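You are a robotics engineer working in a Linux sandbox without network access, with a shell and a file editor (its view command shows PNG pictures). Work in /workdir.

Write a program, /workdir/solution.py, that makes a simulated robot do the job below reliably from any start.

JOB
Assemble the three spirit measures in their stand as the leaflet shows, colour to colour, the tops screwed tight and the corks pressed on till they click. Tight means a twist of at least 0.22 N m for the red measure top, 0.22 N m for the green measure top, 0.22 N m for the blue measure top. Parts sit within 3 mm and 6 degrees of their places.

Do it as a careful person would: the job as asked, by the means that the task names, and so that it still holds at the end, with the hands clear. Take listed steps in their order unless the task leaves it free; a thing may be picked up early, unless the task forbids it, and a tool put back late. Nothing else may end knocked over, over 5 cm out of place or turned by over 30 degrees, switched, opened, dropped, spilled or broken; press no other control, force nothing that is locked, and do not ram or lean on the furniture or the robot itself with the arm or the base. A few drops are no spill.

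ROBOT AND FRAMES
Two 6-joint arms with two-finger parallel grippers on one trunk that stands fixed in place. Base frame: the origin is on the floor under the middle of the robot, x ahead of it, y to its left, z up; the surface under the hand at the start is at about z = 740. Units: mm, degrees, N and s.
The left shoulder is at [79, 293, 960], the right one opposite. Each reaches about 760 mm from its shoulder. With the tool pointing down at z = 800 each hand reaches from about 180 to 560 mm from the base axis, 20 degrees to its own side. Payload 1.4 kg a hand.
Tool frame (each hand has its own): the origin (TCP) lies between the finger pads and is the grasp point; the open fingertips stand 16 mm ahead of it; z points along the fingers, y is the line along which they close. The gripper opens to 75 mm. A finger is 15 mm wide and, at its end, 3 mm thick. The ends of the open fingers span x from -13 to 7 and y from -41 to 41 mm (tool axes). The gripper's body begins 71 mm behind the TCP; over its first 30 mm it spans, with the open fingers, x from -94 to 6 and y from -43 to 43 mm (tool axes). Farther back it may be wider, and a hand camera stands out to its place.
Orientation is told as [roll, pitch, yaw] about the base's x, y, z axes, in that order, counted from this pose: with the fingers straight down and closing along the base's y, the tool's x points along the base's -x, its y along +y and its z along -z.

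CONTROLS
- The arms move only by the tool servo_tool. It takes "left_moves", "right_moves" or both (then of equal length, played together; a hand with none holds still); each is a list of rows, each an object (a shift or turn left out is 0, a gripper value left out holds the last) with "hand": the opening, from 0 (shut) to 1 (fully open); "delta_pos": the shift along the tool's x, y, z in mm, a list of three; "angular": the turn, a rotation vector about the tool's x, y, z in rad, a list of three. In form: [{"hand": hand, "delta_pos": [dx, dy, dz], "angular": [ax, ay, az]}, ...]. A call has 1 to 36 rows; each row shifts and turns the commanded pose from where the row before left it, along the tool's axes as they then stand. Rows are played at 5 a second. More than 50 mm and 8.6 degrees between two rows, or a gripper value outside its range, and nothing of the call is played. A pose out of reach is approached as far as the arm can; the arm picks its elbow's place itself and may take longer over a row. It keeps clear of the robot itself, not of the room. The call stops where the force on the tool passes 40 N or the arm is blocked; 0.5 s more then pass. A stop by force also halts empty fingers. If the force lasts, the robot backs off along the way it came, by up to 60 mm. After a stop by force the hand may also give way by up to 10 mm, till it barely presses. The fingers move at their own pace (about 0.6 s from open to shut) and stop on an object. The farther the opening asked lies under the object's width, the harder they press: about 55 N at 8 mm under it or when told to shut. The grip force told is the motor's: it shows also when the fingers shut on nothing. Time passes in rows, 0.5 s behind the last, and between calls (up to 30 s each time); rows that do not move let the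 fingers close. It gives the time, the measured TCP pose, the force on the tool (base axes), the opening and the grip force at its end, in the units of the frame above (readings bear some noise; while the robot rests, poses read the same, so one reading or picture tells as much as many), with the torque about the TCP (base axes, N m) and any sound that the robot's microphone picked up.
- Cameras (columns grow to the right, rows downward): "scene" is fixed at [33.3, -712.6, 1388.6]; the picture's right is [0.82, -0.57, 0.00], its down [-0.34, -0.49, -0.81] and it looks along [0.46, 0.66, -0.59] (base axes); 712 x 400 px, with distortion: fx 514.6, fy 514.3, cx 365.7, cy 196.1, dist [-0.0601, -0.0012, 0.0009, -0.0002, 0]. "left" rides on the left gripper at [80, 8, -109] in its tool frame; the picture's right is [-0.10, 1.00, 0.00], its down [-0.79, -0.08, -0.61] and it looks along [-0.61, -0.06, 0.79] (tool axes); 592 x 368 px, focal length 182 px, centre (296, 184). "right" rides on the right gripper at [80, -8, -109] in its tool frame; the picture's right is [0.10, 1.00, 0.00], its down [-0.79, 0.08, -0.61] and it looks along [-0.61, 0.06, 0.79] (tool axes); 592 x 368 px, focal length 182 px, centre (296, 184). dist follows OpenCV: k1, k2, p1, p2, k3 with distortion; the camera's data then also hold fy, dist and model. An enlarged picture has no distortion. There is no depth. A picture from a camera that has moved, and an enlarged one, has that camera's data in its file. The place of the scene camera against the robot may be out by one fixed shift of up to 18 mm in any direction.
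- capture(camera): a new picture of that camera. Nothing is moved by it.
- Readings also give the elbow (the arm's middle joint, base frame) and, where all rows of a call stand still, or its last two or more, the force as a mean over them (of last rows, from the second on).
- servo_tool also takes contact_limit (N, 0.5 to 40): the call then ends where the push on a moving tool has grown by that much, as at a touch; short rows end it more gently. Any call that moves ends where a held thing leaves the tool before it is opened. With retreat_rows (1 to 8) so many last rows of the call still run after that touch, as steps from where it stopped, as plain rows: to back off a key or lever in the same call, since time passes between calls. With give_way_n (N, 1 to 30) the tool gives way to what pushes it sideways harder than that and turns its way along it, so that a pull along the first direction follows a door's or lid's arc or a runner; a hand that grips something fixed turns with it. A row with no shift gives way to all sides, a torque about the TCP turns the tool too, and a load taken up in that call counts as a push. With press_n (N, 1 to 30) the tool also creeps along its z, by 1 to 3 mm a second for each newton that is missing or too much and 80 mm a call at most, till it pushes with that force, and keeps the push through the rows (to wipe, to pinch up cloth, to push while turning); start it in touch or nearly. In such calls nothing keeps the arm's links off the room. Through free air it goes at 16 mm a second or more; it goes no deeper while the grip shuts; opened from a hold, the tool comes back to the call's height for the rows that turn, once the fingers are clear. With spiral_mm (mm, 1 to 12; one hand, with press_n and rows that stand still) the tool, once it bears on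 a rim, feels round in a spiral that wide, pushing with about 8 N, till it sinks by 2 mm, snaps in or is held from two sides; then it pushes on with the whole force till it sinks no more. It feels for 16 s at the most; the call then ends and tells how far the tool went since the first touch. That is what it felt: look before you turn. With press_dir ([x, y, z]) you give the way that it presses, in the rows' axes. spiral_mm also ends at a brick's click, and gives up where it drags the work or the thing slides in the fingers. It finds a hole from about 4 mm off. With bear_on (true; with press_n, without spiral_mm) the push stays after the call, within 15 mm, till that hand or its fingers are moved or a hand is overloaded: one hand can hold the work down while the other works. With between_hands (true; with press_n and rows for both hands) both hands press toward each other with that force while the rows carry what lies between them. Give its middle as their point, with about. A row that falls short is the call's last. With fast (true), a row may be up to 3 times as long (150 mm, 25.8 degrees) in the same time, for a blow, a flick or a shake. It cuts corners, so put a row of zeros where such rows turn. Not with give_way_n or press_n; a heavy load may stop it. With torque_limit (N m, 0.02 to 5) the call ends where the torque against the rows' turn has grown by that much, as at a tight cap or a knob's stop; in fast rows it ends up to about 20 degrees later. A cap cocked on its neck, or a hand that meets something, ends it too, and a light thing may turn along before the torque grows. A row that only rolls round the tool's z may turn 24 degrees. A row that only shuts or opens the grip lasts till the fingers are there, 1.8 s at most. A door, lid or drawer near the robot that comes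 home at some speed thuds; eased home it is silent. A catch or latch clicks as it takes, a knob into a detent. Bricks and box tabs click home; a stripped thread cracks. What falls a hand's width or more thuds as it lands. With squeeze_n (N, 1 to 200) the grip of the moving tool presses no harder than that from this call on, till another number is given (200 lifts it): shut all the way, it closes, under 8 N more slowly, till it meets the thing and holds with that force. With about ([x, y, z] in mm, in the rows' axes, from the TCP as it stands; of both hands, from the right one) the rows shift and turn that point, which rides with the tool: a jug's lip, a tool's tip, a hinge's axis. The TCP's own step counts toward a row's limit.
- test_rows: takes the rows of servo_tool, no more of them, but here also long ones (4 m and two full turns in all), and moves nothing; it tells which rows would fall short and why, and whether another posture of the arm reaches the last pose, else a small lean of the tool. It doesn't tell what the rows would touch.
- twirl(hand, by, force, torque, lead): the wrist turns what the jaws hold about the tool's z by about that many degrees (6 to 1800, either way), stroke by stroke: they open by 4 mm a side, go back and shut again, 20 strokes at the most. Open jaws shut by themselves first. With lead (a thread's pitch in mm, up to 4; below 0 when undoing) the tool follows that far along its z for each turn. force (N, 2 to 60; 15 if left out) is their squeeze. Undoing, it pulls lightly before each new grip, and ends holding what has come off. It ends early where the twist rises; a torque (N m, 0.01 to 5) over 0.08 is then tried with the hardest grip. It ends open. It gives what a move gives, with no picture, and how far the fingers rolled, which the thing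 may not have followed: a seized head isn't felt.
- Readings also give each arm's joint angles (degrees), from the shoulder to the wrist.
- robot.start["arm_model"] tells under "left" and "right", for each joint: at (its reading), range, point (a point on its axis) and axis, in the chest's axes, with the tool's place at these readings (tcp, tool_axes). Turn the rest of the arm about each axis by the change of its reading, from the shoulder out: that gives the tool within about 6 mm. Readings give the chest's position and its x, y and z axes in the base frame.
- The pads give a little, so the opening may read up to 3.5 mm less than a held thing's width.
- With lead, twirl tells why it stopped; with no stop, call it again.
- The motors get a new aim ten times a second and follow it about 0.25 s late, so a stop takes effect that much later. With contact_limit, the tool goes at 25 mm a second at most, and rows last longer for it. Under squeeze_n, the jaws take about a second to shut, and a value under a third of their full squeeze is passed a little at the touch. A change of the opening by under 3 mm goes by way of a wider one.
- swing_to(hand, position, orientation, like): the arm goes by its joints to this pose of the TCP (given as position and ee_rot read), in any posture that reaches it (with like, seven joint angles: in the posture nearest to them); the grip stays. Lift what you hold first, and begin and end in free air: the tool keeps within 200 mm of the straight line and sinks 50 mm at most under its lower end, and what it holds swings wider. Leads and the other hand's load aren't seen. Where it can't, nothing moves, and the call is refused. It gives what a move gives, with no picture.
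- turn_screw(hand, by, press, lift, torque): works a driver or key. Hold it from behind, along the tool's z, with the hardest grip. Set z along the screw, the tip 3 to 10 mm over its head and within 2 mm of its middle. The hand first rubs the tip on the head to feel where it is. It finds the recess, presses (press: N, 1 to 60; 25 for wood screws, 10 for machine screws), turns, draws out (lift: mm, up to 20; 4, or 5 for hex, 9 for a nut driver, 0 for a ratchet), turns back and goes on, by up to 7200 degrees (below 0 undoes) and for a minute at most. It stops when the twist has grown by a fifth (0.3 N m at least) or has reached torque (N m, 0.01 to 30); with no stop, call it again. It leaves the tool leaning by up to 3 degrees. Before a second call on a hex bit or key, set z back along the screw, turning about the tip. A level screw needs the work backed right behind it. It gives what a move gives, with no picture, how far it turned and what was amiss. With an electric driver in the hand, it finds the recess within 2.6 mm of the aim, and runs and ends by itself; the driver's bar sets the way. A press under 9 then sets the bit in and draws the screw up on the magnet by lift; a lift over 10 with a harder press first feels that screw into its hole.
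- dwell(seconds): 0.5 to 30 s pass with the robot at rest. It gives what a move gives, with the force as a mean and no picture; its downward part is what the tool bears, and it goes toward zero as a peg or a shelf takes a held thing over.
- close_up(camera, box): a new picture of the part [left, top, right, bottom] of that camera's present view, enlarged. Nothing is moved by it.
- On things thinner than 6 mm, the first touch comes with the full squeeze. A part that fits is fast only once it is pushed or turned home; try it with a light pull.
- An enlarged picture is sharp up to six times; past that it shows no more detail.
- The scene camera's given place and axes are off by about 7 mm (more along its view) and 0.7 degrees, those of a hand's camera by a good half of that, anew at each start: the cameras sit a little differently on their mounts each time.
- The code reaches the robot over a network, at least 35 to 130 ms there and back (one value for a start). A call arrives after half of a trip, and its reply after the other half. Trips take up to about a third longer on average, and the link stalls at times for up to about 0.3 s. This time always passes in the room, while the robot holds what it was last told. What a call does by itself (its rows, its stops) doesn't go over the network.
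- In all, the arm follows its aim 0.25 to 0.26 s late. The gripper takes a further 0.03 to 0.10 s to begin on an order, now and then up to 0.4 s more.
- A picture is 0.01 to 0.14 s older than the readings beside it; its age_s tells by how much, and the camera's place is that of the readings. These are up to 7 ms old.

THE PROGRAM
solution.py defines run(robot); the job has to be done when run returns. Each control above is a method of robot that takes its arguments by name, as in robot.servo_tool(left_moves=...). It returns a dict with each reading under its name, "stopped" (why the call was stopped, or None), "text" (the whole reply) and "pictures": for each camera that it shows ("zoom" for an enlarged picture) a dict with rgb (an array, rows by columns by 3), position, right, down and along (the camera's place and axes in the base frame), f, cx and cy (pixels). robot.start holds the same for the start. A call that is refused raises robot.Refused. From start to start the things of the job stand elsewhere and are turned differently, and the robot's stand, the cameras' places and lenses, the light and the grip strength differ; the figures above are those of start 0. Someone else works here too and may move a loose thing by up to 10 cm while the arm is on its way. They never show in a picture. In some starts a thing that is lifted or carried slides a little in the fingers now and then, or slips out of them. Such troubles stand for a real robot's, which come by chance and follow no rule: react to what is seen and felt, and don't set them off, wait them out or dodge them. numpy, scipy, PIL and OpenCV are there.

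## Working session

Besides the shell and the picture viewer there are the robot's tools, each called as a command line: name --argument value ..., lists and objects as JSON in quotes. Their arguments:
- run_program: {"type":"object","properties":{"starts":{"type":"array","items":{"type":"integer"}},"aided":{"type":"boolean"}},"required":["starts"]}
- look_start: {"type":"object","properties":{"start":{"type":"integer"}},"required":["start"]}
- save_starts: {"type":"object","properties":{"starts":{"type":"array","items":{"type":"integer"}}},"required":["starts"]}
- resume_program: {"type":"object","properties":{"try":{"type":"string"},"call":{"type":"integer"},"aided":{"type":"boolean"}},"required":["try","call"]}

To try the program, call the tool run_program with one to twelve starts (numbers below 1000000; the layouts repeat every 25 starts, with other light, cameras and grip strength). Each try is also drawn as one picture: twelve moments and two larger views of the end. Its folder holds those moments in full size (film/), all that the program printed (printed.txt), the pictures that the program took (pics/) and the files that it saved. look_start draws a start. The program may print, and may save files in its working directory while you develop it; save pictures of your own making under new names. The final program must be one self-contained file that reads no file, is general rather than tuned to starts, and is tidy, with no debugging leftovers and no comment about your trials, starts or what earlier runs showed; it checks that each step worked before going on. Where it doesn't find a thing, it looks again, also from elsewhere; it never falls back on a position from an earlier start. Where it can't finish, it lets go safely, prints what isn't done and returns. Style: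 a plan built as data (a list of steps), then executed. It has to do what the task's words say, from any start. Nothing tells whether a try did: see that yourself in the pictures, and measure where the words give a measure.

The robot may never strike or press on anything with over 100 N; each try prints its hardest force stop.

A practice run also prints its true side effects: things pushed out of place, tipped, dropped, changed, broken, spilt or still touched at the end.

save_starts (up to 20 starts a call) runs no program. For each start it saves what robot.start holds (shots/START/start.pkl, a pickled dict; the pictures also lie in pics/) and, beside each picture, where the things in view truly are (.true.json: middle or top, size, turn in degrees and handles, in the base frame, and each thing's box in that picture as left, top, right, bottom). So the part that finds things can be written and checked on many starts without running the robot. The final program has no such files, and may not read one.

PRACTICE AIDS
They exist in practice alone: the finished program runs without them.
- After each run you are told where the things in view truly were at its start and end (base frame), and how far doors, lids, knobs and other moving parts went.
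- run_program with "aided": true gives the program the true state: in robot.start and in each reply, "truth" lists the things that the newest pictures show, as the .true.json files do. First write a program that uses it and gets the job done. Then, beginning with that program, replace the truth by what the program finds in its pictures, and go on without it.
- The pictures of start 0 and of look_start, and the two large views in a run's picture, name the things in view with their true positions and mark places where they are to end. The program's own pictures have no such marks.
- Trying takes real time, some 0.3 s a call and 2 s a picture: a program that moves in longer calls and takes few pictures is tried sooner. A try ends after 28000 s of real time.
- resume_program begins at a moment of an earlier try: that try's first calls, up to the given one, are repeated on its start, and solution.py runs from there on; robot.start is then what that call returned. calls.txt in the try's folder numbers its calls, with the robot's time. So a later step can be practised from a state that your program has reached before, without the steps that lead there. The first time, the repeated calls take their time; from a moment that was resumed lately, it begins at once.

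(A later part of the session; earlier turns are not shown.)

```bash
cd /workdir; cat dev/a_kin.py dev/b_vision.py
```

```text
import itertools

import numpy as np
import cv2
from scipy import ndimage
from scipy.optimize import least_squares
from scipy.spatial import ConvexHull

# ---------------------------------------------------------------- geometry and kinematics
UP = np.array([0.0, 0.0, 1.0])
DOWN = np.diag([-1.0, 1.0, -1.0])          # tool axes with the fingers straight down
SIGN = {'left': -1.0, 'right': 1.0}
UPPER, FORE, FORE_UP, WRIST, TOOL_Z, TOOL_X, HUB = 264.0, 245.0, 60.0, 74.0, 166.3, 44.0, 20.0
Q_MIN = np.radians([-145.0, -85.0, -85.0, -175.0, -85.0, -115.0])
Q_MAX = np.radians([145.0, 115.0, 83.0, -5.0, 85.0, 115.0])


def unit(v):
    return v / np.linalg.norm(v, axis=-1, keepdims=True)


def rotvec(v):
    return cv2.Rodrigues(np.asarray(v, float))[0]


def rotlog(R):
    w = 0.5 * np.array([R[2, 1] - R[1, 2], R[0, 2] - R[2, 0], R[1, 0] - R[0, 1]])
    s, c = np.linalg.norm(w), 0.5 * (np.trace(R) - 1)
    if s < 1e-7:
        return w if c > 0 else cv2.Rodrigues(R)[0].ravel()
    return w / s * np.arctan2(s, c)


def rot(axis, a):
    """Turn(s) about a base axis; a may be an array."""
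    a = np.asarray(a, float)
    R = np.zeros(a.shape + (3, 3))
    i, j = (axis + 1) % 3, (axis + 2) % 3
    R[..., axis, axis] = 1
    R[..., i, i] = R[..., j, j] = np.cos(a)
    R[..., j, i] = np.sin(a)
    R[..., i, j] = -np.sin(a)
    return R


def tool_rot(heading, lean, roll=0.0):
    """Tool axes (columns) for fingers that lean from straight down toward a heading (degrees)."""
    return rot(2, np.radians(heading)) @ rot(1, -np.radians(lean)) @ DOWN @ rot(2, np.radians(roll))


def shoulder(side):
    return np.array([60.0, -300.0 * SIGN[side], 960.0])


def chain(side, q):
    """Joint frames for joint angles q: points, axes, TCP and tool axes."""
    R1 = rot(2, q[0])
    R2, R3, R4 = R1 @ rot(1, q[1]), R1 @ rot(1, q[1] + q[2]), R1 @ rot(1, q[1] + q[2] + q[3])
    R5 = R4 @ rot(0, -q[4])
    R = R5 @ rot(2, -q[5]) @ DOWN
    p1 = shoulder(side)
    p2 = p1 + HUB * R1[:, 0]
    p3 = p2 + UPPER * R2[:, 2]
    p4 = p3 + FORE * R3[:, 0] + FORE_UP * R3[:, 2]
    p5 = p4 - WRIST * R4[:, 2]
    tcp = p5 + TOOL_Z * R[:, 2] + TOOL_X * R[:, 0]
    y = R1[:, 1]
    return np.array([p1, p2, p3, p4, p5, p5]), np.array([UP, y, y, y, -R4[:, 0], R[:, 2]]), tcp, R


def fk(side, q):
    return chain(side, q)[2:]


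def jacobian(side, q, at=None):
    points, axes, tcp, _ = chain(side, q)
    return np.vstack([np.cross(axes, (tcp if at is None else at) - points).T, axes.T])


def ik(side, p, R):
    """Joint angles for tool poses (arrays allowed) and the slack left before the arm is straight or at a limit."""
    z = R[..., 2]
    w = p - TOOL_Z * z - TOOL_X * R[..., 0] - shoulder(side)
    q1 = np.arctan2(w[..., 1], w[..., 0])
    c, s = np.cos(q1), np.sin(q1)
    out, across = z[..., 0] * c + z[..., 1] * s, -z[..., 0] * s + z[..., 1] * c
    pitch = np.arctan2(-out, -z[..., 2])
    q5 = -np.arcsin(np.clip(across, -1, 1))
    M = np.swapaxes(rot(2, q1) @ rot(1, pitch) @ rot(0, -q5), -1, -2) @ R @ DOWN
    q6 = -np.arctan2(M[..., 1, 0], M[..., 0, 0])
    r = np.hypot(w[..., 0], w[..., 1]) - HUB + WRIST * np.sin(pitch)
    h = w[..., 2] + WRIST * np.cos(pitch)
    d, fore = np.hypot(r, h), np.hypot(FORE, FORE_UP)
    bend = np.arccos(np.clip((d * d - UPPER ** 2 - fore ** 2) / (2 * UPPER * fore), -1, 1))
    q2 = np.arctan2(r, h) - np.arctan2(fore * np.sin(bend), UPPER + fore * np.cos(bend))
    q3 = bend - np.arctan2(FORE, FORE_UP)
    q = np.stack([q1, q2, q3, pitch - q2 - q3, q5, q6], -1)
    margin = np.degrees(np.minimum(q - Q_MIN, Q_MAX - q).min(-1))
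    return q, np.minimum(UPPER + fore - d, 2 * margin)


def read_joints(side, reply):
    """Joint angles from a reply, refined by the more finely told elbow and tool places."""
    a = np.radians(reply[side + '_joint angles'])
    s = SIGN[side]
    told = np.array([s * a[0], a[1], a[3] - np.pi / 2, a[4] - np.pi / 2, s * (a[5] - np.pi / 2), s * a[6]])
    points, axes, tcp, _ = chain(side, told)
    J_elbow = np.cross(axes, points[2] - points).T * [1, 1, 0, 0, 0, 0]
    A = np.vstack([np.eye(6) / np.radians(0.04), jacobian(side, told)[:3] / 0.12, J_elbow / 0.12])
    b = np.r_[np.zeros(6), (reply[side + '_position'] - tcp) / 0.12, (reply[side + '_elbow'] - points[2]) / 0.12]
    return told + np.linalg.lstsq(A, b, rcond=None)[0]


# ---------------------------------------------------------------- poses, shapes and edge fitting
TINT = {colour: unit(3 * np.eye(3, dtype=np.float32)[i] - 1) for i, colour in enumerate(('red', 'green', 'blue'))}


class Pose:
    """Axes (columns of R) and origin t of one frame in another."""

    def __init__(self, R=None, t=(0, 0, 0)):
        self.R = np.eye(3) if R is None else np.array(R, float)
        self.t = np.array(t, float)

    def __mul__(self, other):
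        return Pose(self.R @ other.R, self.R @ other.t + self.t)

    def __call__(self, points):
        return np.asarray(points, float) @ self.R.T + self.t

    def inv(self):
        return Pose(self.R.T, -self.R.T @ self.t)

    def nudged(self, shift=(0, 0, 0), turn=(0, 0, 0), about=None):
        about = self.t if about is None else about
        D = rotvec(turn)
        return Pose(D @ self.R, D @ (self.t - about) + about + shift)

    @property
    def axis(self):
        return self.R[:, 2]


def box_planes(lo, hi):
    return np.c_[np.vstack([np.eye(3), -np.eye(3)]), np.r_[hi, -np.asarray(lo, float)]]


def hull_planes(corners):
    return ConvexHull(np.asarray(corners, float)).equations * [1, 1, 1, -1]


def outline(x0, x1, y0, y1, z):
    c = [(x0, y0, z), (x1, y0, z), (x1, y1, z), (x0, y1, z)]
    return [(c[i], c[(i + 1) % 4]) for i in range(4)]


class Shape:
    """The edges that a thing shows and the solids that hide them, in the thing's own frame.

    cones: (r0, z0, r1, z1) solids round the z axis; rings: (r, z) circles; lines: (from, to);
    hulls: convex solids as planes; sides: the cones whose outline counts (all, if left out);
    bands: (r, z, way) circles with the thing's colour above (way 1) or below (way -1) them.
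    """

    def __init__(self, cones=(), rings=(), lines=(), hulls=(), sides=None, bands=(), colour=None):
        self.cones, self.lines, self.hulls, self.colour = list(cones), list(lines), list(hulls), colour
        self.rings = [band[:2] for band in bands] + list(rings)
        self.sides = self.cones if sides is None else list(sides)
        self.ways = np.zeros(len(self.rings) + len(self.lines) + 2 * len(self.sides))
        self.ways[:len(bands)] = [band[2] for band in bands]

    def hides(self, points, eye, inset=0.06):
        hidden = np.zeros(len(points), bool)
        d = eye - points
        dz = np.where(np.abs(d[:, 2]) < 1e-9, 1e-9, d[:, 2])
        for r0, z0, r1, z1 in self.cones:
            ta, tb = (z0 + inset - points[:, 2]) / dz, (z1 - inset - points[:, 2]) / dz
            lo, hi = np.maximum(np.minimum(ta, tb), 0), np.minimum(np.maximum(ta, tb), 1)
            k = (r1 - r0) / (z1 - z0)
            r, dr = r0 - inset + k * (points[:, 2] - z0), k * dz
            a = d[:, 0] ** 2 + d[:, 1] ** 2 - dr ** 2
            b = d[:, 0] * points[:, 0] + d[:, 1] * points[:, 1] - r * dr
            c = points[:, 0] ** 2 + points[:, 1] ** 2 - r ** 2
            t = np.stack([lo, hi, np.clip(-b / np.maximum(a, 1e-9), lo, hi)])
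            hidden |= (lo < hi) & ((a * t * t + 2 * b * t + c).min(0) < 0)
        for planes in self.hulls:
            a, b = points @ planes[:, :3].T - planes[:, 3] + inset, d @ planes[:, :3].T
            t = -a / np.where(np.abs(b) < 1e-9, 1e-9, b)
            enter = np.where(b <= -1e-9, t, 0).max(1)
            hidden |= np.maximum(enter, 0) < np.minimum(np.where(b > -1e-9, t, 1).min(1), 1)
        return hidden

    def all_edges(self, eye, counts=None, spacing=1.0):
        """Points on the edges as seen from eye, their tangents and the number of the edge."""
        segments = [np.array(line, float) for line in self.lines]
        toward, far = np.arctan2(eye[1], eye[0]), np.hypot(eye[0], eye[1])
        for r0, z0, r1, z1 in self.sides:
            half = np.arccos(np.clip((r0 + (r1 - r0) * (eye[2] - z0) / (z1 - z0)) / far, -1, 1))
            for a in (toward - half, toward + half):
                segments.append(np.array([[r * np.cos(a), r * np.sin(a), z] for r, z in ((r0, z0), (r1, z1))]))
        if counts is None:
            lengths = [2 * np.pi * r for r, _ in self.rings] + [np.linalg.norm(b - a) for a, b in segments]
            counts = [max(2, int(length / spacing)) for length in lengths]
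        points, tangents = [], []
        for (r, z), n in zip(self.rings, counts):
            a = toward + (np.arange(n) + 0.5) * 2 * np.pi / n
            points.append(np.c_[r * np.cos(a), r * np.sin(a), np.full(n, z)])
            tangents.append(np.c_[-np.sin(a), np.cos(a), np.zeros(n)])
        for (a, b), n in zip(segments, counts[len(self.rings):]):
            points.append(a + (b - a) * ((np.arange(n) + 0.5) / n)[:, None])
            tangents.append(np.tile(unit(b - a), (n, 1)))
        return np.vstack(points), np.vstack(tangents), np.repeat(np.arange(len(counts)), counts)


class View:
    """A picture with its camera's pose (columns: right, down, along) and its edge maps."""

    def __init__(self, rgb, pose, f, cx, cy, screens=()):
        self.rgb, self.pose, self.f, self.centre = rgb, pose, f, np.array([cx, cy]) - 0.5
        self.size = np.array(rgb.shape[1::-1])
        self.screens = list(screens)      # (shape, pose) of the things that may stand in the way
        self._slopes, self._fields, self._half = {}, {}, None

    def halved(self):
        if self._half is None:
            w, h = self.size // 2
            rgb = cv2.resize(self.rgb[:2 * h, :2 * w].astype(np.float32), (int(w), int(h)), interpolation=cv2.INTER_AREA)
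            self._half = View(rgb, self.pose, self.f / 2, *(self.centre + 0.5) / 2)
        self._half.screens = self.screens
        return self._half

    def project(self, points):
        p = (np.asarray(points, float) - self.pose.t) @ self.pose.R
        return p[..., :2] / np.maximum(p[..., 2:], 1e-3) * self.f + self.centre

    def ray(self, pixel):
        p = (np.asarray(pixel, float) - self.centre) / self.f
        return np.concatenate([p, np.ones(p.shape[:-1] + (1,))], -1) @ self.pose.R.T

    def on_level(self, pixel, z):
        d = self.ray(pixel)
        return self.pose.t + d * ((z - self.pose.t[2]) / np.minimum(d[..., 2:], -1e-6))

    def inside(self, pixels, border=3):
        return ((pixels > border) & (pixels < self.size - 1 - border)).all(-1)

    def scale(self, point):
        """Pixels to a millimetre at this point."""
        return self.f / max((point - self.pose.t) @ self.pose.axis, 20.0)

    def slopes(self, blur):
        """Colour gradients along x and y, in units of the picture's grain."""
        if blur not in self._slopes:
            image = cv2.GaussianBlur(np.sqrt(self.rgb.astype(np.float32) + 6), (0, 0), blur)
            gx, gy = (cv2.Sobel(image, cv2.CV_32F, i, 1 - i, ksize=3) / 8 for i in (1, 0))
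            grain = np.median(np.sqrt((gx[::3, ::3] ** 2 + gy[::3, ::3] ** 2).sum(-1))) + 0.012 / blur
            self._slopes[blur] = gx / grain, gy / grain
        return self._slopes[blur]

    def field(self, blur, colour=None):
        """Edge directions as doubled angles or, for a colour, the way to it; of length near 1 on clear edges."""
        if (blur, colour) not in self._fields:
            gx, gy = self.slopes(max(0.8, round(0.6 * blur, 1)))
            xx, yy, xy = (gx * gx).sum(-1), (gy * gy).sum(-1), (gx * gy).sum(-1)
            if colour is None:
                level = 0.5 * (xx + yy + cv2.GaussianBlur(xx + yy, (0, 0), 1.5 * blur)) + 8
                field = np.dstack([(xx - yy) / level, 2 * xy / level])
            else:
                field = np.dstack([gx @ TINT[colour], gy @ TINT[colour]])
                field = field / np.sqrt((field ** 2).sum(-1) + 0.1 * (xx + yy) + 3)[..., None]
            self._fields[blur, colour] = cv2.GaussianBlur(field, (0, 0), 0.6 * blur)
        return self._fields[blur, colour]

    def hidden(self, points):
        hidden = np.zeros(len(points), bool)
        for other, place in self.screens:
            back = place.inv()
            hidden |= other.hides(back(points), back(self.pose.t), inset=-0.3)
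        return hidden

    def edges(self, shape, pose, pixels_apart=5.0):
        """The shape's visible edge points, in its own frame and in the picture, with their normals and numbers.

        The normals of a band point to its colour.
        """
        eye = pose.inv()(self.pose.t)
        points, tangents, which = shape.all_edges(eye, spacing=pixels_apart / self.scale(pose.t))
        world = pose(points)
        u = self.project(world)
        seen = self.inside(u) & ((world - self.pose.t) @ self.pose.axis > 15)
        seen &= ~shape.hides(points, eye) & ~self.hidden(world)
        along = self.project(world + 0.1 * tangents @ pose.R.T) - u
        length = np.linalg.norm(along, axis=1)
        seen &= length > 0.012 * self.scale(pose.t)
        normals = along[seen][:, ::-1] * [-1, 1] / length[seen, None]
        to_colour = (self.project(world + shape.ways[which, None] * pose.axis) - u)[seen]
        normals[(normals * to_colour).sum(1) < 0] *= -1
        return points[seen], u[seen], normals, which[seen]

    def nearest_edges(self, u, normals, reach, blur=1.0, colour=None, banded=False):
        """For each point the offset along its normal to the likeliest edge, and that edge's weight."""
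        steps = np.arange(-np.ceil(reach) - 1, np.ceil(reach) + 1.1, 0.5)
        tangents = normals[:, ::-1] * [1, -1]
        gx, gy = self.slopes(blur)
        across = along = 0
        for aside in (-1.5, 0, 1.5):
            at = (u[:, None] + steps[:, None] * normals[:, None] + aside * tangents[:, None]).astype(np.float32)
            sx, sy = (cv2.remap(g, at, None, cv2.INTER_CUBIC) for g in (gx, gy))
            across = across + (sx * normals[:, :1, None] + sy * normals[:, 1:, None]) / 3
            along = along + (sx * tangents[:, :1, None] + sy * tangents[:, 1:, None]) / 3
        g, off = np.linalg.norm(across, axis=-1), np.linalg.norm(along, axis=-1)
        mid = g[:, 1:-1]
        peak = (mid >= g[:, :-2]) & (mid > g[:, 2:]) & (off[:, 1:-1] < 0.5 * mid + 0.5)
        peak &= mid > 0.35 * ndimage.maximum_filter1d(g, int(12 * blur) | 1, axis=1)[:, 1:-1]
        if colour:
            peak &= ~banded[:, None] | (across[:, 1:-1] @ TINT[colour] > 0.15 * mid)
        clear = peak * mid ** 2 / (mid ** 2 + 12)
        k = (clear * mid ** 0.25 * np.exp(-0.5 * (steps[1:-1] / (0.7 * reach)) ** 2)).argmax(1)
        i = np.arange(len(u))
        a, b, c = g[i, k], g[i, k + 1], g[i, k + 2]
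        return steps[k + 1] + 0.25 * (a - c) / np.minimum(a - 2 * b + c, -1e-6) * peak[i, k], clear[i, k]


def sample(image, pixels):
    """The picture's values at the nearest pixels; zero outside it."""
    i = np.rint(pixels).astype(int)
    ok = ((i >= 0) & (i < image.shape[1::-1])).all(-1)
    return image[i[..., 1] * ok, i[..., 0] * ok] * ok[..., None]


def doubled(normals):
    return np.stack([normals[..., 0] ** 2 - normals[..., 1] ** 2, 2 * normals[..., 0] * normals[..., 1]], -1)


def search(view, shape, poses, reach, spread, keep=3):
    """Slides each pose across the view by up to reach mm, the way its spread allows; the best few as (score, pose)."""
    firm = 1 / np.array(spread[:3], float) ** 2
    scale = view.scale(poses[0].t)
    blur, n = 1.0 if scale < 2 else 1.4, int(reach * scale) + 1
    fields = [np.pad(view.field(blur, colour), ((n, n), (n, n), (0, 0))) for colour in (None, shape.colour)]
    grid = np.arange(-n, n + 1)
    penalty = 0.04 * (grid[:, None] ** 2 + grid ** 2) / n ** 2
    found = []
    for pose in poses:
        points, u, normals, which = view.edges(shape, pose, 3.0 * blur)
        if len(u) < 14:
            continue
        total, banded = 0, shape.ways[which] != 0
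        wanted = np.where(banded[:, None], normals, doubled(normals)).astype(np.float32)
        for (x, y), (c, s), band in zip(np.rint(u).astype(int), wanted, banded):
            patch = fields[int(band)][y:y + 2 * n + 1, x:x + 2 * n + 1]
            total = total + patch[..., 0] * c + patch[..., 1] * s
        total = total / len(u) - penalty
        peaks = np.argwhere(total == ndimage.maximum_filter(total, 5))
        for j, i in peaks[np.argsort(-total[tuple(peaks.T)])[:3]]:
            middle = pose(points.mean(0))
            shift = view.pose.R[:, :2] @ [grid[i], grid[j]] / view.scale(middle)
            ray = middle + shift - view.pose.t
            found.append((float(total[j, i]), pose.nudged(shift - ray * (shift @ (firm * ray)) / (ray @ (firm * ray)))))
    return sorted(found, key=lambda pair: -pair[0])[:keep]


class Fit:
    """A fitted pose, the share of its edges that the pictures bear out, and the doubt left (mm, rad)."""

    def __init__(self, pose, support, count, covariance):
        self.pose, self.support, self.count, self.covariance = pose, support, count, covariance

    @property
    def doubt(self):
        return float(np.sqrt(np.trace(self.covariance[:3, :3])))


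def refine(views, shape, pose, prior, spread, reaches=(6, 4, 3, 2, 1.5, 1.5)):
    """Moves the pose till the shape's edges lie on those of the pictures.

    prior is the pose expected, and spread how far it may be out: three shifts (mm), three turns (degrees).
    """
    stiffness = np.diag(1 / (np.asarray(spread, float) * ([1] * 3 + [np.pi / 180] * 3)) ** 2)
    for reach in reaches:
        rows, gaps, weights = [], [], []
        for view in views:
            points, u, normals, which = view.edges(shape, pose)
            if len(u) == 0:
                continue
            blur = 1.6 if reach > 3.5 else 1.0
            gap, weight = view.nearest_edges(u, normals, reach, blur, shape.colour, shape.ways[which] != 0)
            world = pose(points)
            p = (world - view.pose.t) @ view.pose.R
            slope = np.c_[normals, -(normals * p[:, :2]).sum(1) / p[:, 2]] * view.f / p[:, 2:] @ view.pose.R.T
            rows.append(np.c_[slope, np.cross(world - pose.t, slope)])
            gaps.append(gap)
            weights.append(weight)
        if sum(map(len, gaps)) < 8:
            return Fit(pose, 0.0, 0, np.linalg.inv(stiffness))
        J, gap, weight = np.vstack(rows), np.concatenate(gaps), np.concatenate(weights)
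        drift = np.r_[prior.t - pose.t, rotlog(prior.R @ pose.R.T)]
        step = np.zeros(6)
        for width in (reach, 0.6 * reach, 0.4 * reach, 0.4 * reach):
            w = weight / (1 + ((gap - J @ step) / width) ** 2) ** 2 / (0.7 * reach) ** 2
            information = J.T @ (J * w[:, None]) + stiffness
            step = np.linalg.solve(information, J.T @ (w * gap) + stiffness @ drift)
        pose = pose.nudged(step[:3], step[3:])
    support = float(np.mean(weight * np.exp(-0.5 * ((gap - J @ step) / 0.8) ** 2)))
    return Fit(pose, support, len(gap), np.linalg.inv(information))


def locate(view, shape, prior, spread, reach, variants=None, keep=6):
    """Finds the shape within reach mm of the prior pose and fits it, from coarse to fine."""
    levels = [view]
    while levels[0].scale(prior.t) > 3.0:
        levels.insert(0, levels[0].halved())
    toward = unit(prior.t - view.pose.t)
    depth = min(1.5 / np.linalg.norm(toward / spread[:3]), 0.04 * np.linalg.norm(prior.t - view.pose.t))
    poses = [pose.nudged(toward * depth * k) for pose in variants or [prior] for k in ((0, -1, 1) if depth > 2 else (0,))]
    starts = [pose for _, pose in search(levels[0], shape, poses, reach, spread, keep)] + [prior]
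    rough = [(refine([levels[0]], shape, start, Pose(start.R, prior.t), spread, (4, 3, 2, 2)), Pose(start.R, prior.t))
             for start in starts]
    fits = []
    for fit, expected in sorted(rough, key=lambda pair: -pair[0].support)[:2]:
        for level in levels[1:]:
            fit = refine([level], shape, fit.pose, expected, spread, (3, 2))
        fits.append(refine([view], shape, fit.pose, expected, spread, (1.5, 1.5)))
    return max(fits, key=lambda fit: fit.support)
```

```bash
cd /workdir; cat dev/c_shapes.py dev/d_arm.py
```

```text
# ---------------------------------------------------------------- the things
COLOURS = ('red', 'green', 'blue')
KINDS = ('body', 'spool', 'glass', 'top', 'cork')
GLASS = {'red': 36.0, 'green': 49.0, 'blue': 68.0}      # heights of the sight glasses
CUP, BOSS, ROD_OVER, DISC = 39.7, 45.0, 47.0, 14.0      # heights on a body; the rod's is added to its glass's
PITCH, FLOOR, RIM = 95.0, 6.5, 17.5                     # the stand's pockets
LABEL = np.array([-37.0, 0.0, 7.0])
SHEET = np.array([210.0, 297.0, np.radians(30.0)])      # the leaflet's half width, length and lean


def block(half_x, half_y, z0, z1):
    return np.array([[x, y, z] for x in (-half_x, half_x) for y in (-half_y, half_y) for z in (z0, z1)], float)


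def stand_shape(detail):
    lines = outline(-52, 35.2, -140, 140, FLOOR)
    hulls = [box_planes([-52, -140, -0.5], [35.2, 140, FLOOR])]
    if detail:
        lines += outline(-52, 35.2, -140, 140, -0.5)
    for y in (-PITCH, 0, PITCH):
        lines += outline(-48.05, -25.95, y - 30.1, y + 30.1, LABEL[2])
        if detail:
            lines += outline(-21.75, 21.75, y - 34.8, y + 34.8, RIM) + outline(-21.75, 21.75, y - 34.8, y + 34.8, FLOOR)
            lines += outline(-15.75, 15.75, y - 28.8, y + 28.8, FLOOR) + outline(-17.2, 17.2, y - 30.2, y + 30.2, RIM)
        for x0, x1, y0, y1 in ((-21.75, -17.2, -34.8, 34.8), (17.2, 21.75, -34.8, 34.8),
                               (-21.75, 21.75, -34.8, -30.2), (-21.75, 21.75, 30.2, 34.8)):
            hulls.append(box_planes([x0, y + y0, FLOOR], [x1, y + y1, RIM]))
    return Shape(lines=lines, hulls=hulls)


def part_shape(kind, colour, foot=True):
    h = GLASS.get(colour)
    if kind == 'body':
        tip = h + ROD_OVER
        cones = [(21, 26.1, 21, CUP), (16.45, CUP, 16.45, 42.3), (3.85, BOSS, 3.85, tip - 1),
                 (6.4, 5, 6.4, 26.1), (16.45, 42.3, 14.8, BOSS), (3.85, tip - 1, 3, tip)]
        lines = [((-23, y, 5), (23, y, 5)) for y in (-14.7, 14.7)] + [((x, -10, 5), (x, 10, 5)) for x in (-27.7, 27.7)]
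        return Shape(cones, [(21, CUP), (16.45, CUP), (14.8, BOSS), (3, tip), (3.85, tip - 10.1)], lines * foot,
                     [box_planes([-27.7, -14.7, 0], [27.7, 14.7, 5])] * foot, cones[:3], [(21, 26.1, 1)], colour)
    if kind == 'spool':
        return Shape([(10.5, 0, 10.5, 4), (7.5, 4, 7.5, 21)], [(10.5, 0), (10.5, 4), (7.5, 4), (7.5, 21), (4.25, 21)])
    if kind == 'glass':
        bands = [(20.25, 2, 1), (20.25, 4.9, -1), (20.25, h - 4.9, 1), (20.25, h - 2, -1)]
        return Shape([(20, 0, 20, h)], [(20, h), (17.7, h)], bands=bands, colour=colour)
    if kind == 'top':
        cones = [(8, DISC, 8, 32), (21.5, 0, 21.5, DISC), (8, 32, 6.8, 34)]
        return Shape(cones, [(21.5, DISC), (6.8, 34), (4.25, 34)], sides=cones[:1], bands=[(21.5, 0, 1)], colour=colour)
    return Shape([(15.5, 0, 15.5, 5), (13.2, 5, 11.5, 28)], [(15.5, 5), (11.5, 28), (8.4, 28)],
                 bands=[(15.5, 0, 1), (13.2, 5, -1)], colour=colour)


def finger_section(z):
    """How far back a finger reaches along the tool's x at this z, and how thick it is there."""
    return np.interp(z, [-64, -56, -50, -37, 0, 16], [-100, -100, -77, -52, -19, -6.5]), \
        np.interp(z, [-64, -40, -9, 16], [30, 21, 6.8, 2.8])


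def hand_shape(gap):
    """The fingers' outlines as the hand's camera sees them, and the solids of the hand."""
    lines, hulls = [], [box_planes([-100, -43, -95], [7, 43, -64])]
    for s in (1, -1):
        inner = [(5, 0, 16), (-5.9, 0, 16), (-38.9, 0, -30)]
        outer = [(7, 0.8, 16), (7, 2.5, 16), (7, 2.8, 15), (7, 6.8, -8.8), (5.2, 21, -40)]
        for run in (inner, outer[:2], outer[2:]):
            run = [(x, s * (gap / 2 + y), z) for x, y, z in run]
            lines += list(zip(run, run[1:]))
        for levels in ((16, -9), (-9, -37), (-37, -64)):
            hulls.append(hull_planes([(x, s * (gap / 2 + y), z) for z in levels for back, thick in [finger_section(z)]
                                      for x, y in ((back, 0), (back, 0.4 * thick), (7, 0), (7, thick))]))
    return Shape(lines=lines), Shape(hulls=hulls)


def hand_points(side, gap):
    """Balls (x, y, z, radius) that make up the hand, in the tool's frame."""
    balls = []
    for z in (16, 9, 0, -10, -21, -33, -46, -57):
        back, thick = finger_section(z)
        for x in np.linspace(back, 7, int((7 - back) / (7 if z > -15 else 14)) + 2):
            balls += [(x, s * (gap / 2 + y), z, 0 if z > -15 else 2) for s in (1, -1) for y in (0, thick)]
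    balls += [(x, y, -80, 20) for x in (-84, -58, -33, -8) for y in (-28, 0, 28)]
    balls += [(-44, 0, z, 36) for z in (-110, -140)] + [(-44, 0, -170, 62)]
    balls += [(x, -8 * SIGN[side], -123, 9) for x in range(-5, 70, 12)] + [(87, -8 * SIGN[side], -119, 21)]
    return np.array(balls, float)


STAND, STAND_OUTLINE = stand_shape(True), stand_shape(False)
STAND_BLOCK = block(50, 145, 0, RIM) + [-9, 0, 0]
SHEET_CORNERS = np.array([(k * np.sin(SHEET[2]), s * SHEET[0], k * np.cos(SHEET[2]))
                          for k, s in ((0, 1), (0, -1), (SHEET[1], -1), (SHEET[1], 1))])
LEAFLET = Shape(lines=list(zip(SHEET_CORNERS, np.roll(SHEET_CORNERS, 1, 0))))


class Part:
    """A part and what is known of it: its pose (origin in the middle of its underside) and where it is."""

    def __init__(self, kind, colour):
        self.kind, self.colour = kind, colour
        self.shape = part_shape(kind, None if kind == 'spool' else colour)
        self.height = max(cone[3] for cone in self.shape.cones)
        self.radius = 31.0 if kind == 'body' else max(cone[0] for cone in self.shape.cones)
        self.pose, self.place = None, 'unknown'

    def __str__(self):
        return f'spool for the {self.colour} measure' if self.kind == 'spool' else f'{self.colour} {self.kind}'

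    def block(self):
        return block(self.radius, self.radius, 0, self.height)

    def solids(self):
        """Cylinders (radius, from, to) that hold the part."""
        if self.kind == 'body':
            return [(31, 0, 5), (21, 5, BOSS), (4, BOSS, self.height)]
        return [(max(r0, r1), z0, z1) for r0, z0, r1, z1 in self.shape.cones]

    def balls(self):
        """Balls (x, y, z, radius) over the part's surface, in its own frame."""
        angles = np.arange(8) * np.pi / 4
        return np.array([(r * np.cos(a), r * np.sin(a), z, 1) for r, z0, z1 in self.solids()
                         for z in np.linspace(z0, z1, int((z1 - z0) / 20) + 2) for a in angles])


def colour_masks(rgb):
    """Where a picture is clearly red, green or blue."""
    hsv = cv2.cvtColor(cv2.GaussianBlur(rgb, (0, 0), 0.8), cv2.COLOR_RGB2HSV)
    hue, full, lit = 2 * hsv[..., 0].astype(int), hsv[..., 1], hsv[..., 2] > 28
    return {'red': lit & (full > 120) & ((hue < 14) | (hue > 335)),
            'green': lit & (full > 75) & (hue > 85) & (hue < 170),
            'blue': lit & (full > 100) & (hue > 205) & (hue < 262)}


def find_labels(view, table):
    """The stand's rough pose from its three labels, and the labels' colours from left to right."""
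    blobs = []
    for colour, mask in colour_masks(view.rgb).items():
        mask = cv2.morphologyEx(mask.astype(np.uint8), cv2.MORPH_CLOSE, np.ones((3, 3), np.uint8))
        for contour in cv2.findContours(mask, cv2.RETR_EXTERNAL, cv2.CHAIN_APPROX_SIMPLE)[0]:
            if len(contour) >= 4:
                flat = view.on_level(cv2.convexHull(contour)[:, 0], table + LABEL[2])[:, :2].astype(np.float32)
                middle, sides, _ = cv2.minAreaRect(flat)
                if 35 < max(sides) < 85 and 12 < min(sides) < 34:
                    blobs.append((colour, np.array(middle)))
    best, least = None, 25.0
    for trio in itertools.permutations(blobs, 3):
        colours, (a, b, c) = zip(*trio)
        along = a - c
        misfit = np.linalg.norm(a + c - 2 * b) + 0.5 * abs(np.linalg.norm(along) - 2 * PITCH)
        if len(set(colours)) == 3 and along[1] > abs(along[0]) and misfit < least:
            R = rot(2, np.arctan2(-along[0], along[1]))
            pose = Pose(R, np.r_[b, table + LABEL[2]] - R @ LABEL)
            farther = 2 * PITCH / np.linalg.norm(along) - 1
            best, least = (pose.nudged(farther * (pose.t - view.pose.t)), colours), misfit
    return best


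# ---------------------------------------------------------------- one arm
OPEN = 75.0
LAG = np.radians([0.45, 1.0, 1.15, 1.0, 0.8, 0.85])         # friction: how far a joint stays behind its aim
PLAY = np.radians([0.15, 0.09, 0.04, 0.03, 0.11, 0.07])     # how far a link stays behind its motor
FLEX = np.radians([0.0, 0.06, -0.15, 0.55, 0.0, 0.0])       # sag of a link for each N m of its own weight
LEAST_STEP = np.radians([0.15, 0.3, 0.35, 0.28, 0.2, 0.2])  # a joint that breaks loose goes this far at least
STEP_DOUBT = np.radians([0.1, 0.12, 0.15, 0.1, 0.08, 0.08])


def nominal_mount(side):
    s = SIGN[side]
    right, along = unit(np.array([0.0972 * s, 0.9953, 0.0])), np.array([-0.6087, 0.0594 * s, 0.791])
    along = unit(along - right * (along @ right))
    return Pose(np.c_[right, np.cross(along, right), along], [80.0, -8.0 * s, -109.6])


def weight_torques(side, q):
    """What the arm's own weight puts on each joint, roughly, in N m."""
    points, axes, _, R = chain(side, q)
    links = [(1.2, (points[1] + points[2]) / 2, 2), (1.0, (points[2] + points[3]) / 2, 3), (0.4, points[3], 3),
             (0.4, points[4], 4), (0.7, points[4] + 70 * R[:, 2], 6)]
    torques = np.zeros(6)
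    for mass, centre, joints in links:
        torques[:joints] += mass * 9.81e-3 * (np.cross(centre - points, -UP) * axes).sum(1)[:joints]
    return torques


def between(a, b, share):
    return Pose(rotvec(share * rotlog(b.R @ a.R.T)) @ a.R, a.t + share * (b.t - a.t))


def eased(n):
    """Shares of a move of about n rows that begins and ends gently."""
    if n <= 2:
        return np.arange(1, n + 1) / n
    return np.interp(np.arange(1, n + 3), [0, 1, n, n + 2], [0, 0.5 / n, 1 - 0.7 / n, 1])


class Arm:
    """An arm with its calibration. Moves are planned joint by joint, so that friction can be made up for."""

    def __init__(self, robot, side):
        self.robot, self.side = robot, side
        self.offset, self.mount = np.zeros(6), nominal_mount(side)
        self.lag_gain = np.ones((2, 6))
        self.way = np.zeros(6)
        self.hand, self.held, self.grasp = 1.0, None, None
        self.take(robot.start)
        self.aim = self.q.copy()

    def take(self, reply):
        self.reply = reply
        self.q = read_joints(self.side, reply)
        self.gap = reply[self.side + '_finger_gap']

    def sag(self, q):
        return FLEX * weight_torques(self.side, q)

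    def bent(self):
        """The links' angles, but for the joints' zero errors."""
        return self.q + self.sag(self.q) - PLAY * self.way

    def tool(self):
        p, R = fk(self.side, self.bent() + self.offset)
        return Pose(R, p)

    def camera(self):
        return self.tool() * self.mount

    def joints(self, pose):
        q = ik(self.side, pose.t, pose.R)[0] - self.offset
        return q - self.sag(q)

    def pose_at(self, q):
        p, R = fk(self.side, q + self.sag(q) + self.offset)
        return Pose(R, p)

    def reaches(self, R, t, slack=5.0):
        return ik(self.side, t, R)[1] > slack

    def balls(self, gap=None):
        """The hand and what it holds, as balls in the tool's frame."""
        balls = hand_points(self.side, self.gap if gap is None else gap)
        if self.held:
            own = self.held.balls()
            balls = np.vstack([balls, np.c_[self.grasp(own[:, :3]), own[:, 3]]])
        return balls

    def lag(self, q, way):
        size = LAG * (1 + [0, 0.075, 0.02, 0, 0, 0] * np.abs(weight_torques(self.side, q)))
        return way * size * np.where(way > 0, self.lag_gain[0], self.lag_gain[1])

    def play(self, aims, **options):
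        """Sends joint aims as rows. Returns why the robot stopped, or None."""
        rows, last = [], Pose(*fk(self.side, self.aim)[::-1])
        for aim in aims:
            first, goal = last, Pose(*fk(self.side, aim)[::-1])
            pieces = int(max(np.linalg.norm(goal.t - last.t) / 48, np.linalg.norm(rotlog(last.R.T @ goal.R)) / 0.145)) + 1
            for i in range(pieces):
                pose = between(first, goal, (i + 1) / pieces)
                step = last.inv() * pose
                rows.append({'delta_pos': step.t.tolist(), 'angular': rotlog(step.R).tolist(), 'hand': self.hand})
                last = pose
        for i in range(0, len(rows), 36):
            self.take(self.robot.servo_tool(**{self.side + '_moves': rows[i:i + 36]}, **options))
            if self.reply['stopped']:
                self.aim = self.q.copy()
                return self.reply['stopped']
        self.aim = np.array(aims[-1])
        return None

    def follow(self, path, rest=3, free=True, **options):
        """Takes the joints along a path, each aim leading by the joint's friction."""
        path = np.vstack([self.q, path])
        ways, way = np.zeros_like(path), np.zeros(6)
        for k in range(len(path) - 1, 0, -1):
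            change = path[k] - path[k - 1]
            way = np.where(np.abs(change) > 1e-5, np.sign(change), way)
            ways[k] = way
        moved = np.ptp(path, axis=0)
        ways[:, moved < np.radians(0.08)] = 0
        aims = [path[0] + 0.8 * self.lag(path[0], ways[1])]
        aims += [q + self.lag(q, way) for q, way in zip(path[1:], ways[1:])]
        stopped = self.play(aims + aims[-1:] * rest, **options)
        way = ways[-1]
        self.way = np.where(way != 0, way, self.way)
        if free and rest and not stopped:
            run = np.abs(np.where(ways[1:] == way, np.diff(path, axis=0), 0).sum(0))
            for j in np.flatnonzero((run > np.radians(0.6)) & (way != 0)):
                row = int(way[j] < 0)
                seen = (self.aim[j] - self.q[j]) / self.lag(self.q, way)[j] * self.lag_gain[row, j]
                self.lag_gain[row, j] += 0.4 * (np.clip(seen, -0.5, 2.5) - self.lag_gain[row, j])
        return stopped

    def line(self, goal, speed=120.0, start=None):
        """Joint path for a straight move of the tool."""
        start = start or self.tool()
        length = max(np.linalg.norm(goal.t - start.t), 250 * np.linalg.norm(rotlog(goal.R @ start.R.T)))
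        return [self.joints(between(start, goal, share)) for share in eased(int(5 * length / speed) + 1)]

    def move(self, goal, speed=120.0, **options):
        return self.follow(self.line(goal, speed), **options)

    def swing(self, pose):
        """Goes by the joints to a pose in free air, which also tells exactly where the aim is."""
        aim = self.joints(pose)
        p, R = fk(self.side, aim)
        M = R @ DOWN
        angles = np.degrees([np.arctan2(M[2, 1], M[2, 2]), -np.arcsin(M[2, 0]), np.arctan2(M[1, 0], M[0, 0])])
        self.take(self.robot.swing_to(hand=self.side, position=p.tolist(), orientation=angles.tolist()))
        self.aim = aim
        self.play([aim] * 3)

    def recover(self):
        """After a stop: up into free air, where the aim can be set afresh."""
        self.move(self.tool().nudged(UP * 30), 60, free=False)
        self.swing(self.tool().nudged(UP * 15))

    def trim(self, shift, turn, at, slack=(0.4, 1.5, 1.0, 2.0)):
        """A small correction of the point at, made by the few joints that can make it best.

        slack weighs what is left: level and upright shift (mm), tilt and turn (degrees). False if nothing would help.
        """
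        weights = 1 / np.array([slack[0], slack[0], slack[1], *np.radians([slack[2], slack[2], slack[3]])])
        J = jacobian(self.side, self.q + self.offset, at) * weights[:, None]
        want = np.r_[shift, turn] * weights
        best, least = None, want @ want
        for mask in range(1, 64):
            used = [j for j in range(6) if mask >> j & 1]
            change = np.zeros(6)
            A = J[:, used]
            change[used] = np.linalg.solve(A.T @ A + 300 * np.eye(len(used)), A.T @ want)
            change[used] = np.sign(change[used]) * np.maximum(np.abs(change[used]), LEAST_STEP[used])
            cost = ((J @ change - want) ** 2).sum() + ((A * STEP_DOUBT[used]) ** 2).sum()
            if cost < least:
                best, least = change, cost
        if best is None:
            return False
        way = np.sign(best)
        turned = way * self.way < 0
        goal = self.q + best + 2 * PLAY * way * turned
        aim = goal + self.lag(goal, way)
        loose = np.where(np.abs(best) < 1.3 * LEAST_STEP, 0.4 * LEAST_STEP * way, 0)
        self.play([aim + loose, aim, aim, aim])
        self.way = np.where(way != 0, way, self.way)
        return True

    def settle(self, goal, at=None, slack=(0.5, 1.0, 0.8, 1.5), tries=4):
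        """Trims the tool to a pose near by, going by the joints' readings."""
        at = goal.t if at is None else at
        for _ in range(tries):
            now = self.tool()
            point = now(goal.inv()(at))
            if not self.trim(at - point, rotlog(goal.R @ now.R.T), point, slack):
                break

    def grip(self, gap, **options):
        """Opens or shuts the fingers where the arm stands."""
        self.hand = float(np.clip(gap / OPEN, 0, 1))
        return self.play([self.aim] * 2, **options)

    def look(self, points=None, margin=3.0):
        """A picture of the hand's camera, enlarged to the given points."""
        wide = View(np.zeros((368, 592, 3), np.uint8), self.camera(), 181.5, 296, 184)
        if points is not None:
            u = wide.project(points)
            lo, hi = np.clip(u.min(0) - margin, 0, wide.size), np.clip(u.max(0) + margin, 0, wide.size)
            half = np.maximum((hi - lo) / 2, wide.size / 12.2)
            middle = np.clip((lo + hi) / 2, half, wide.size - half)
        if points is None or (half / wide.size).max() > 0.42:
            shot = self.robot.capture(camera=self.side)['pictures'][self.side]
        else:
            box = np.rint(np.r_[middle - half, middle + half]).astype(int).tolist()
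            shot = self.robot.close_up(camera=self.side, box=box)['pictures']['zoom']
        return View(shot['rgb'], wide.pose, shot['f'], shot['cx'], shot['cy'], [(hand_shape(self.gap)[1], self.tool())])
```

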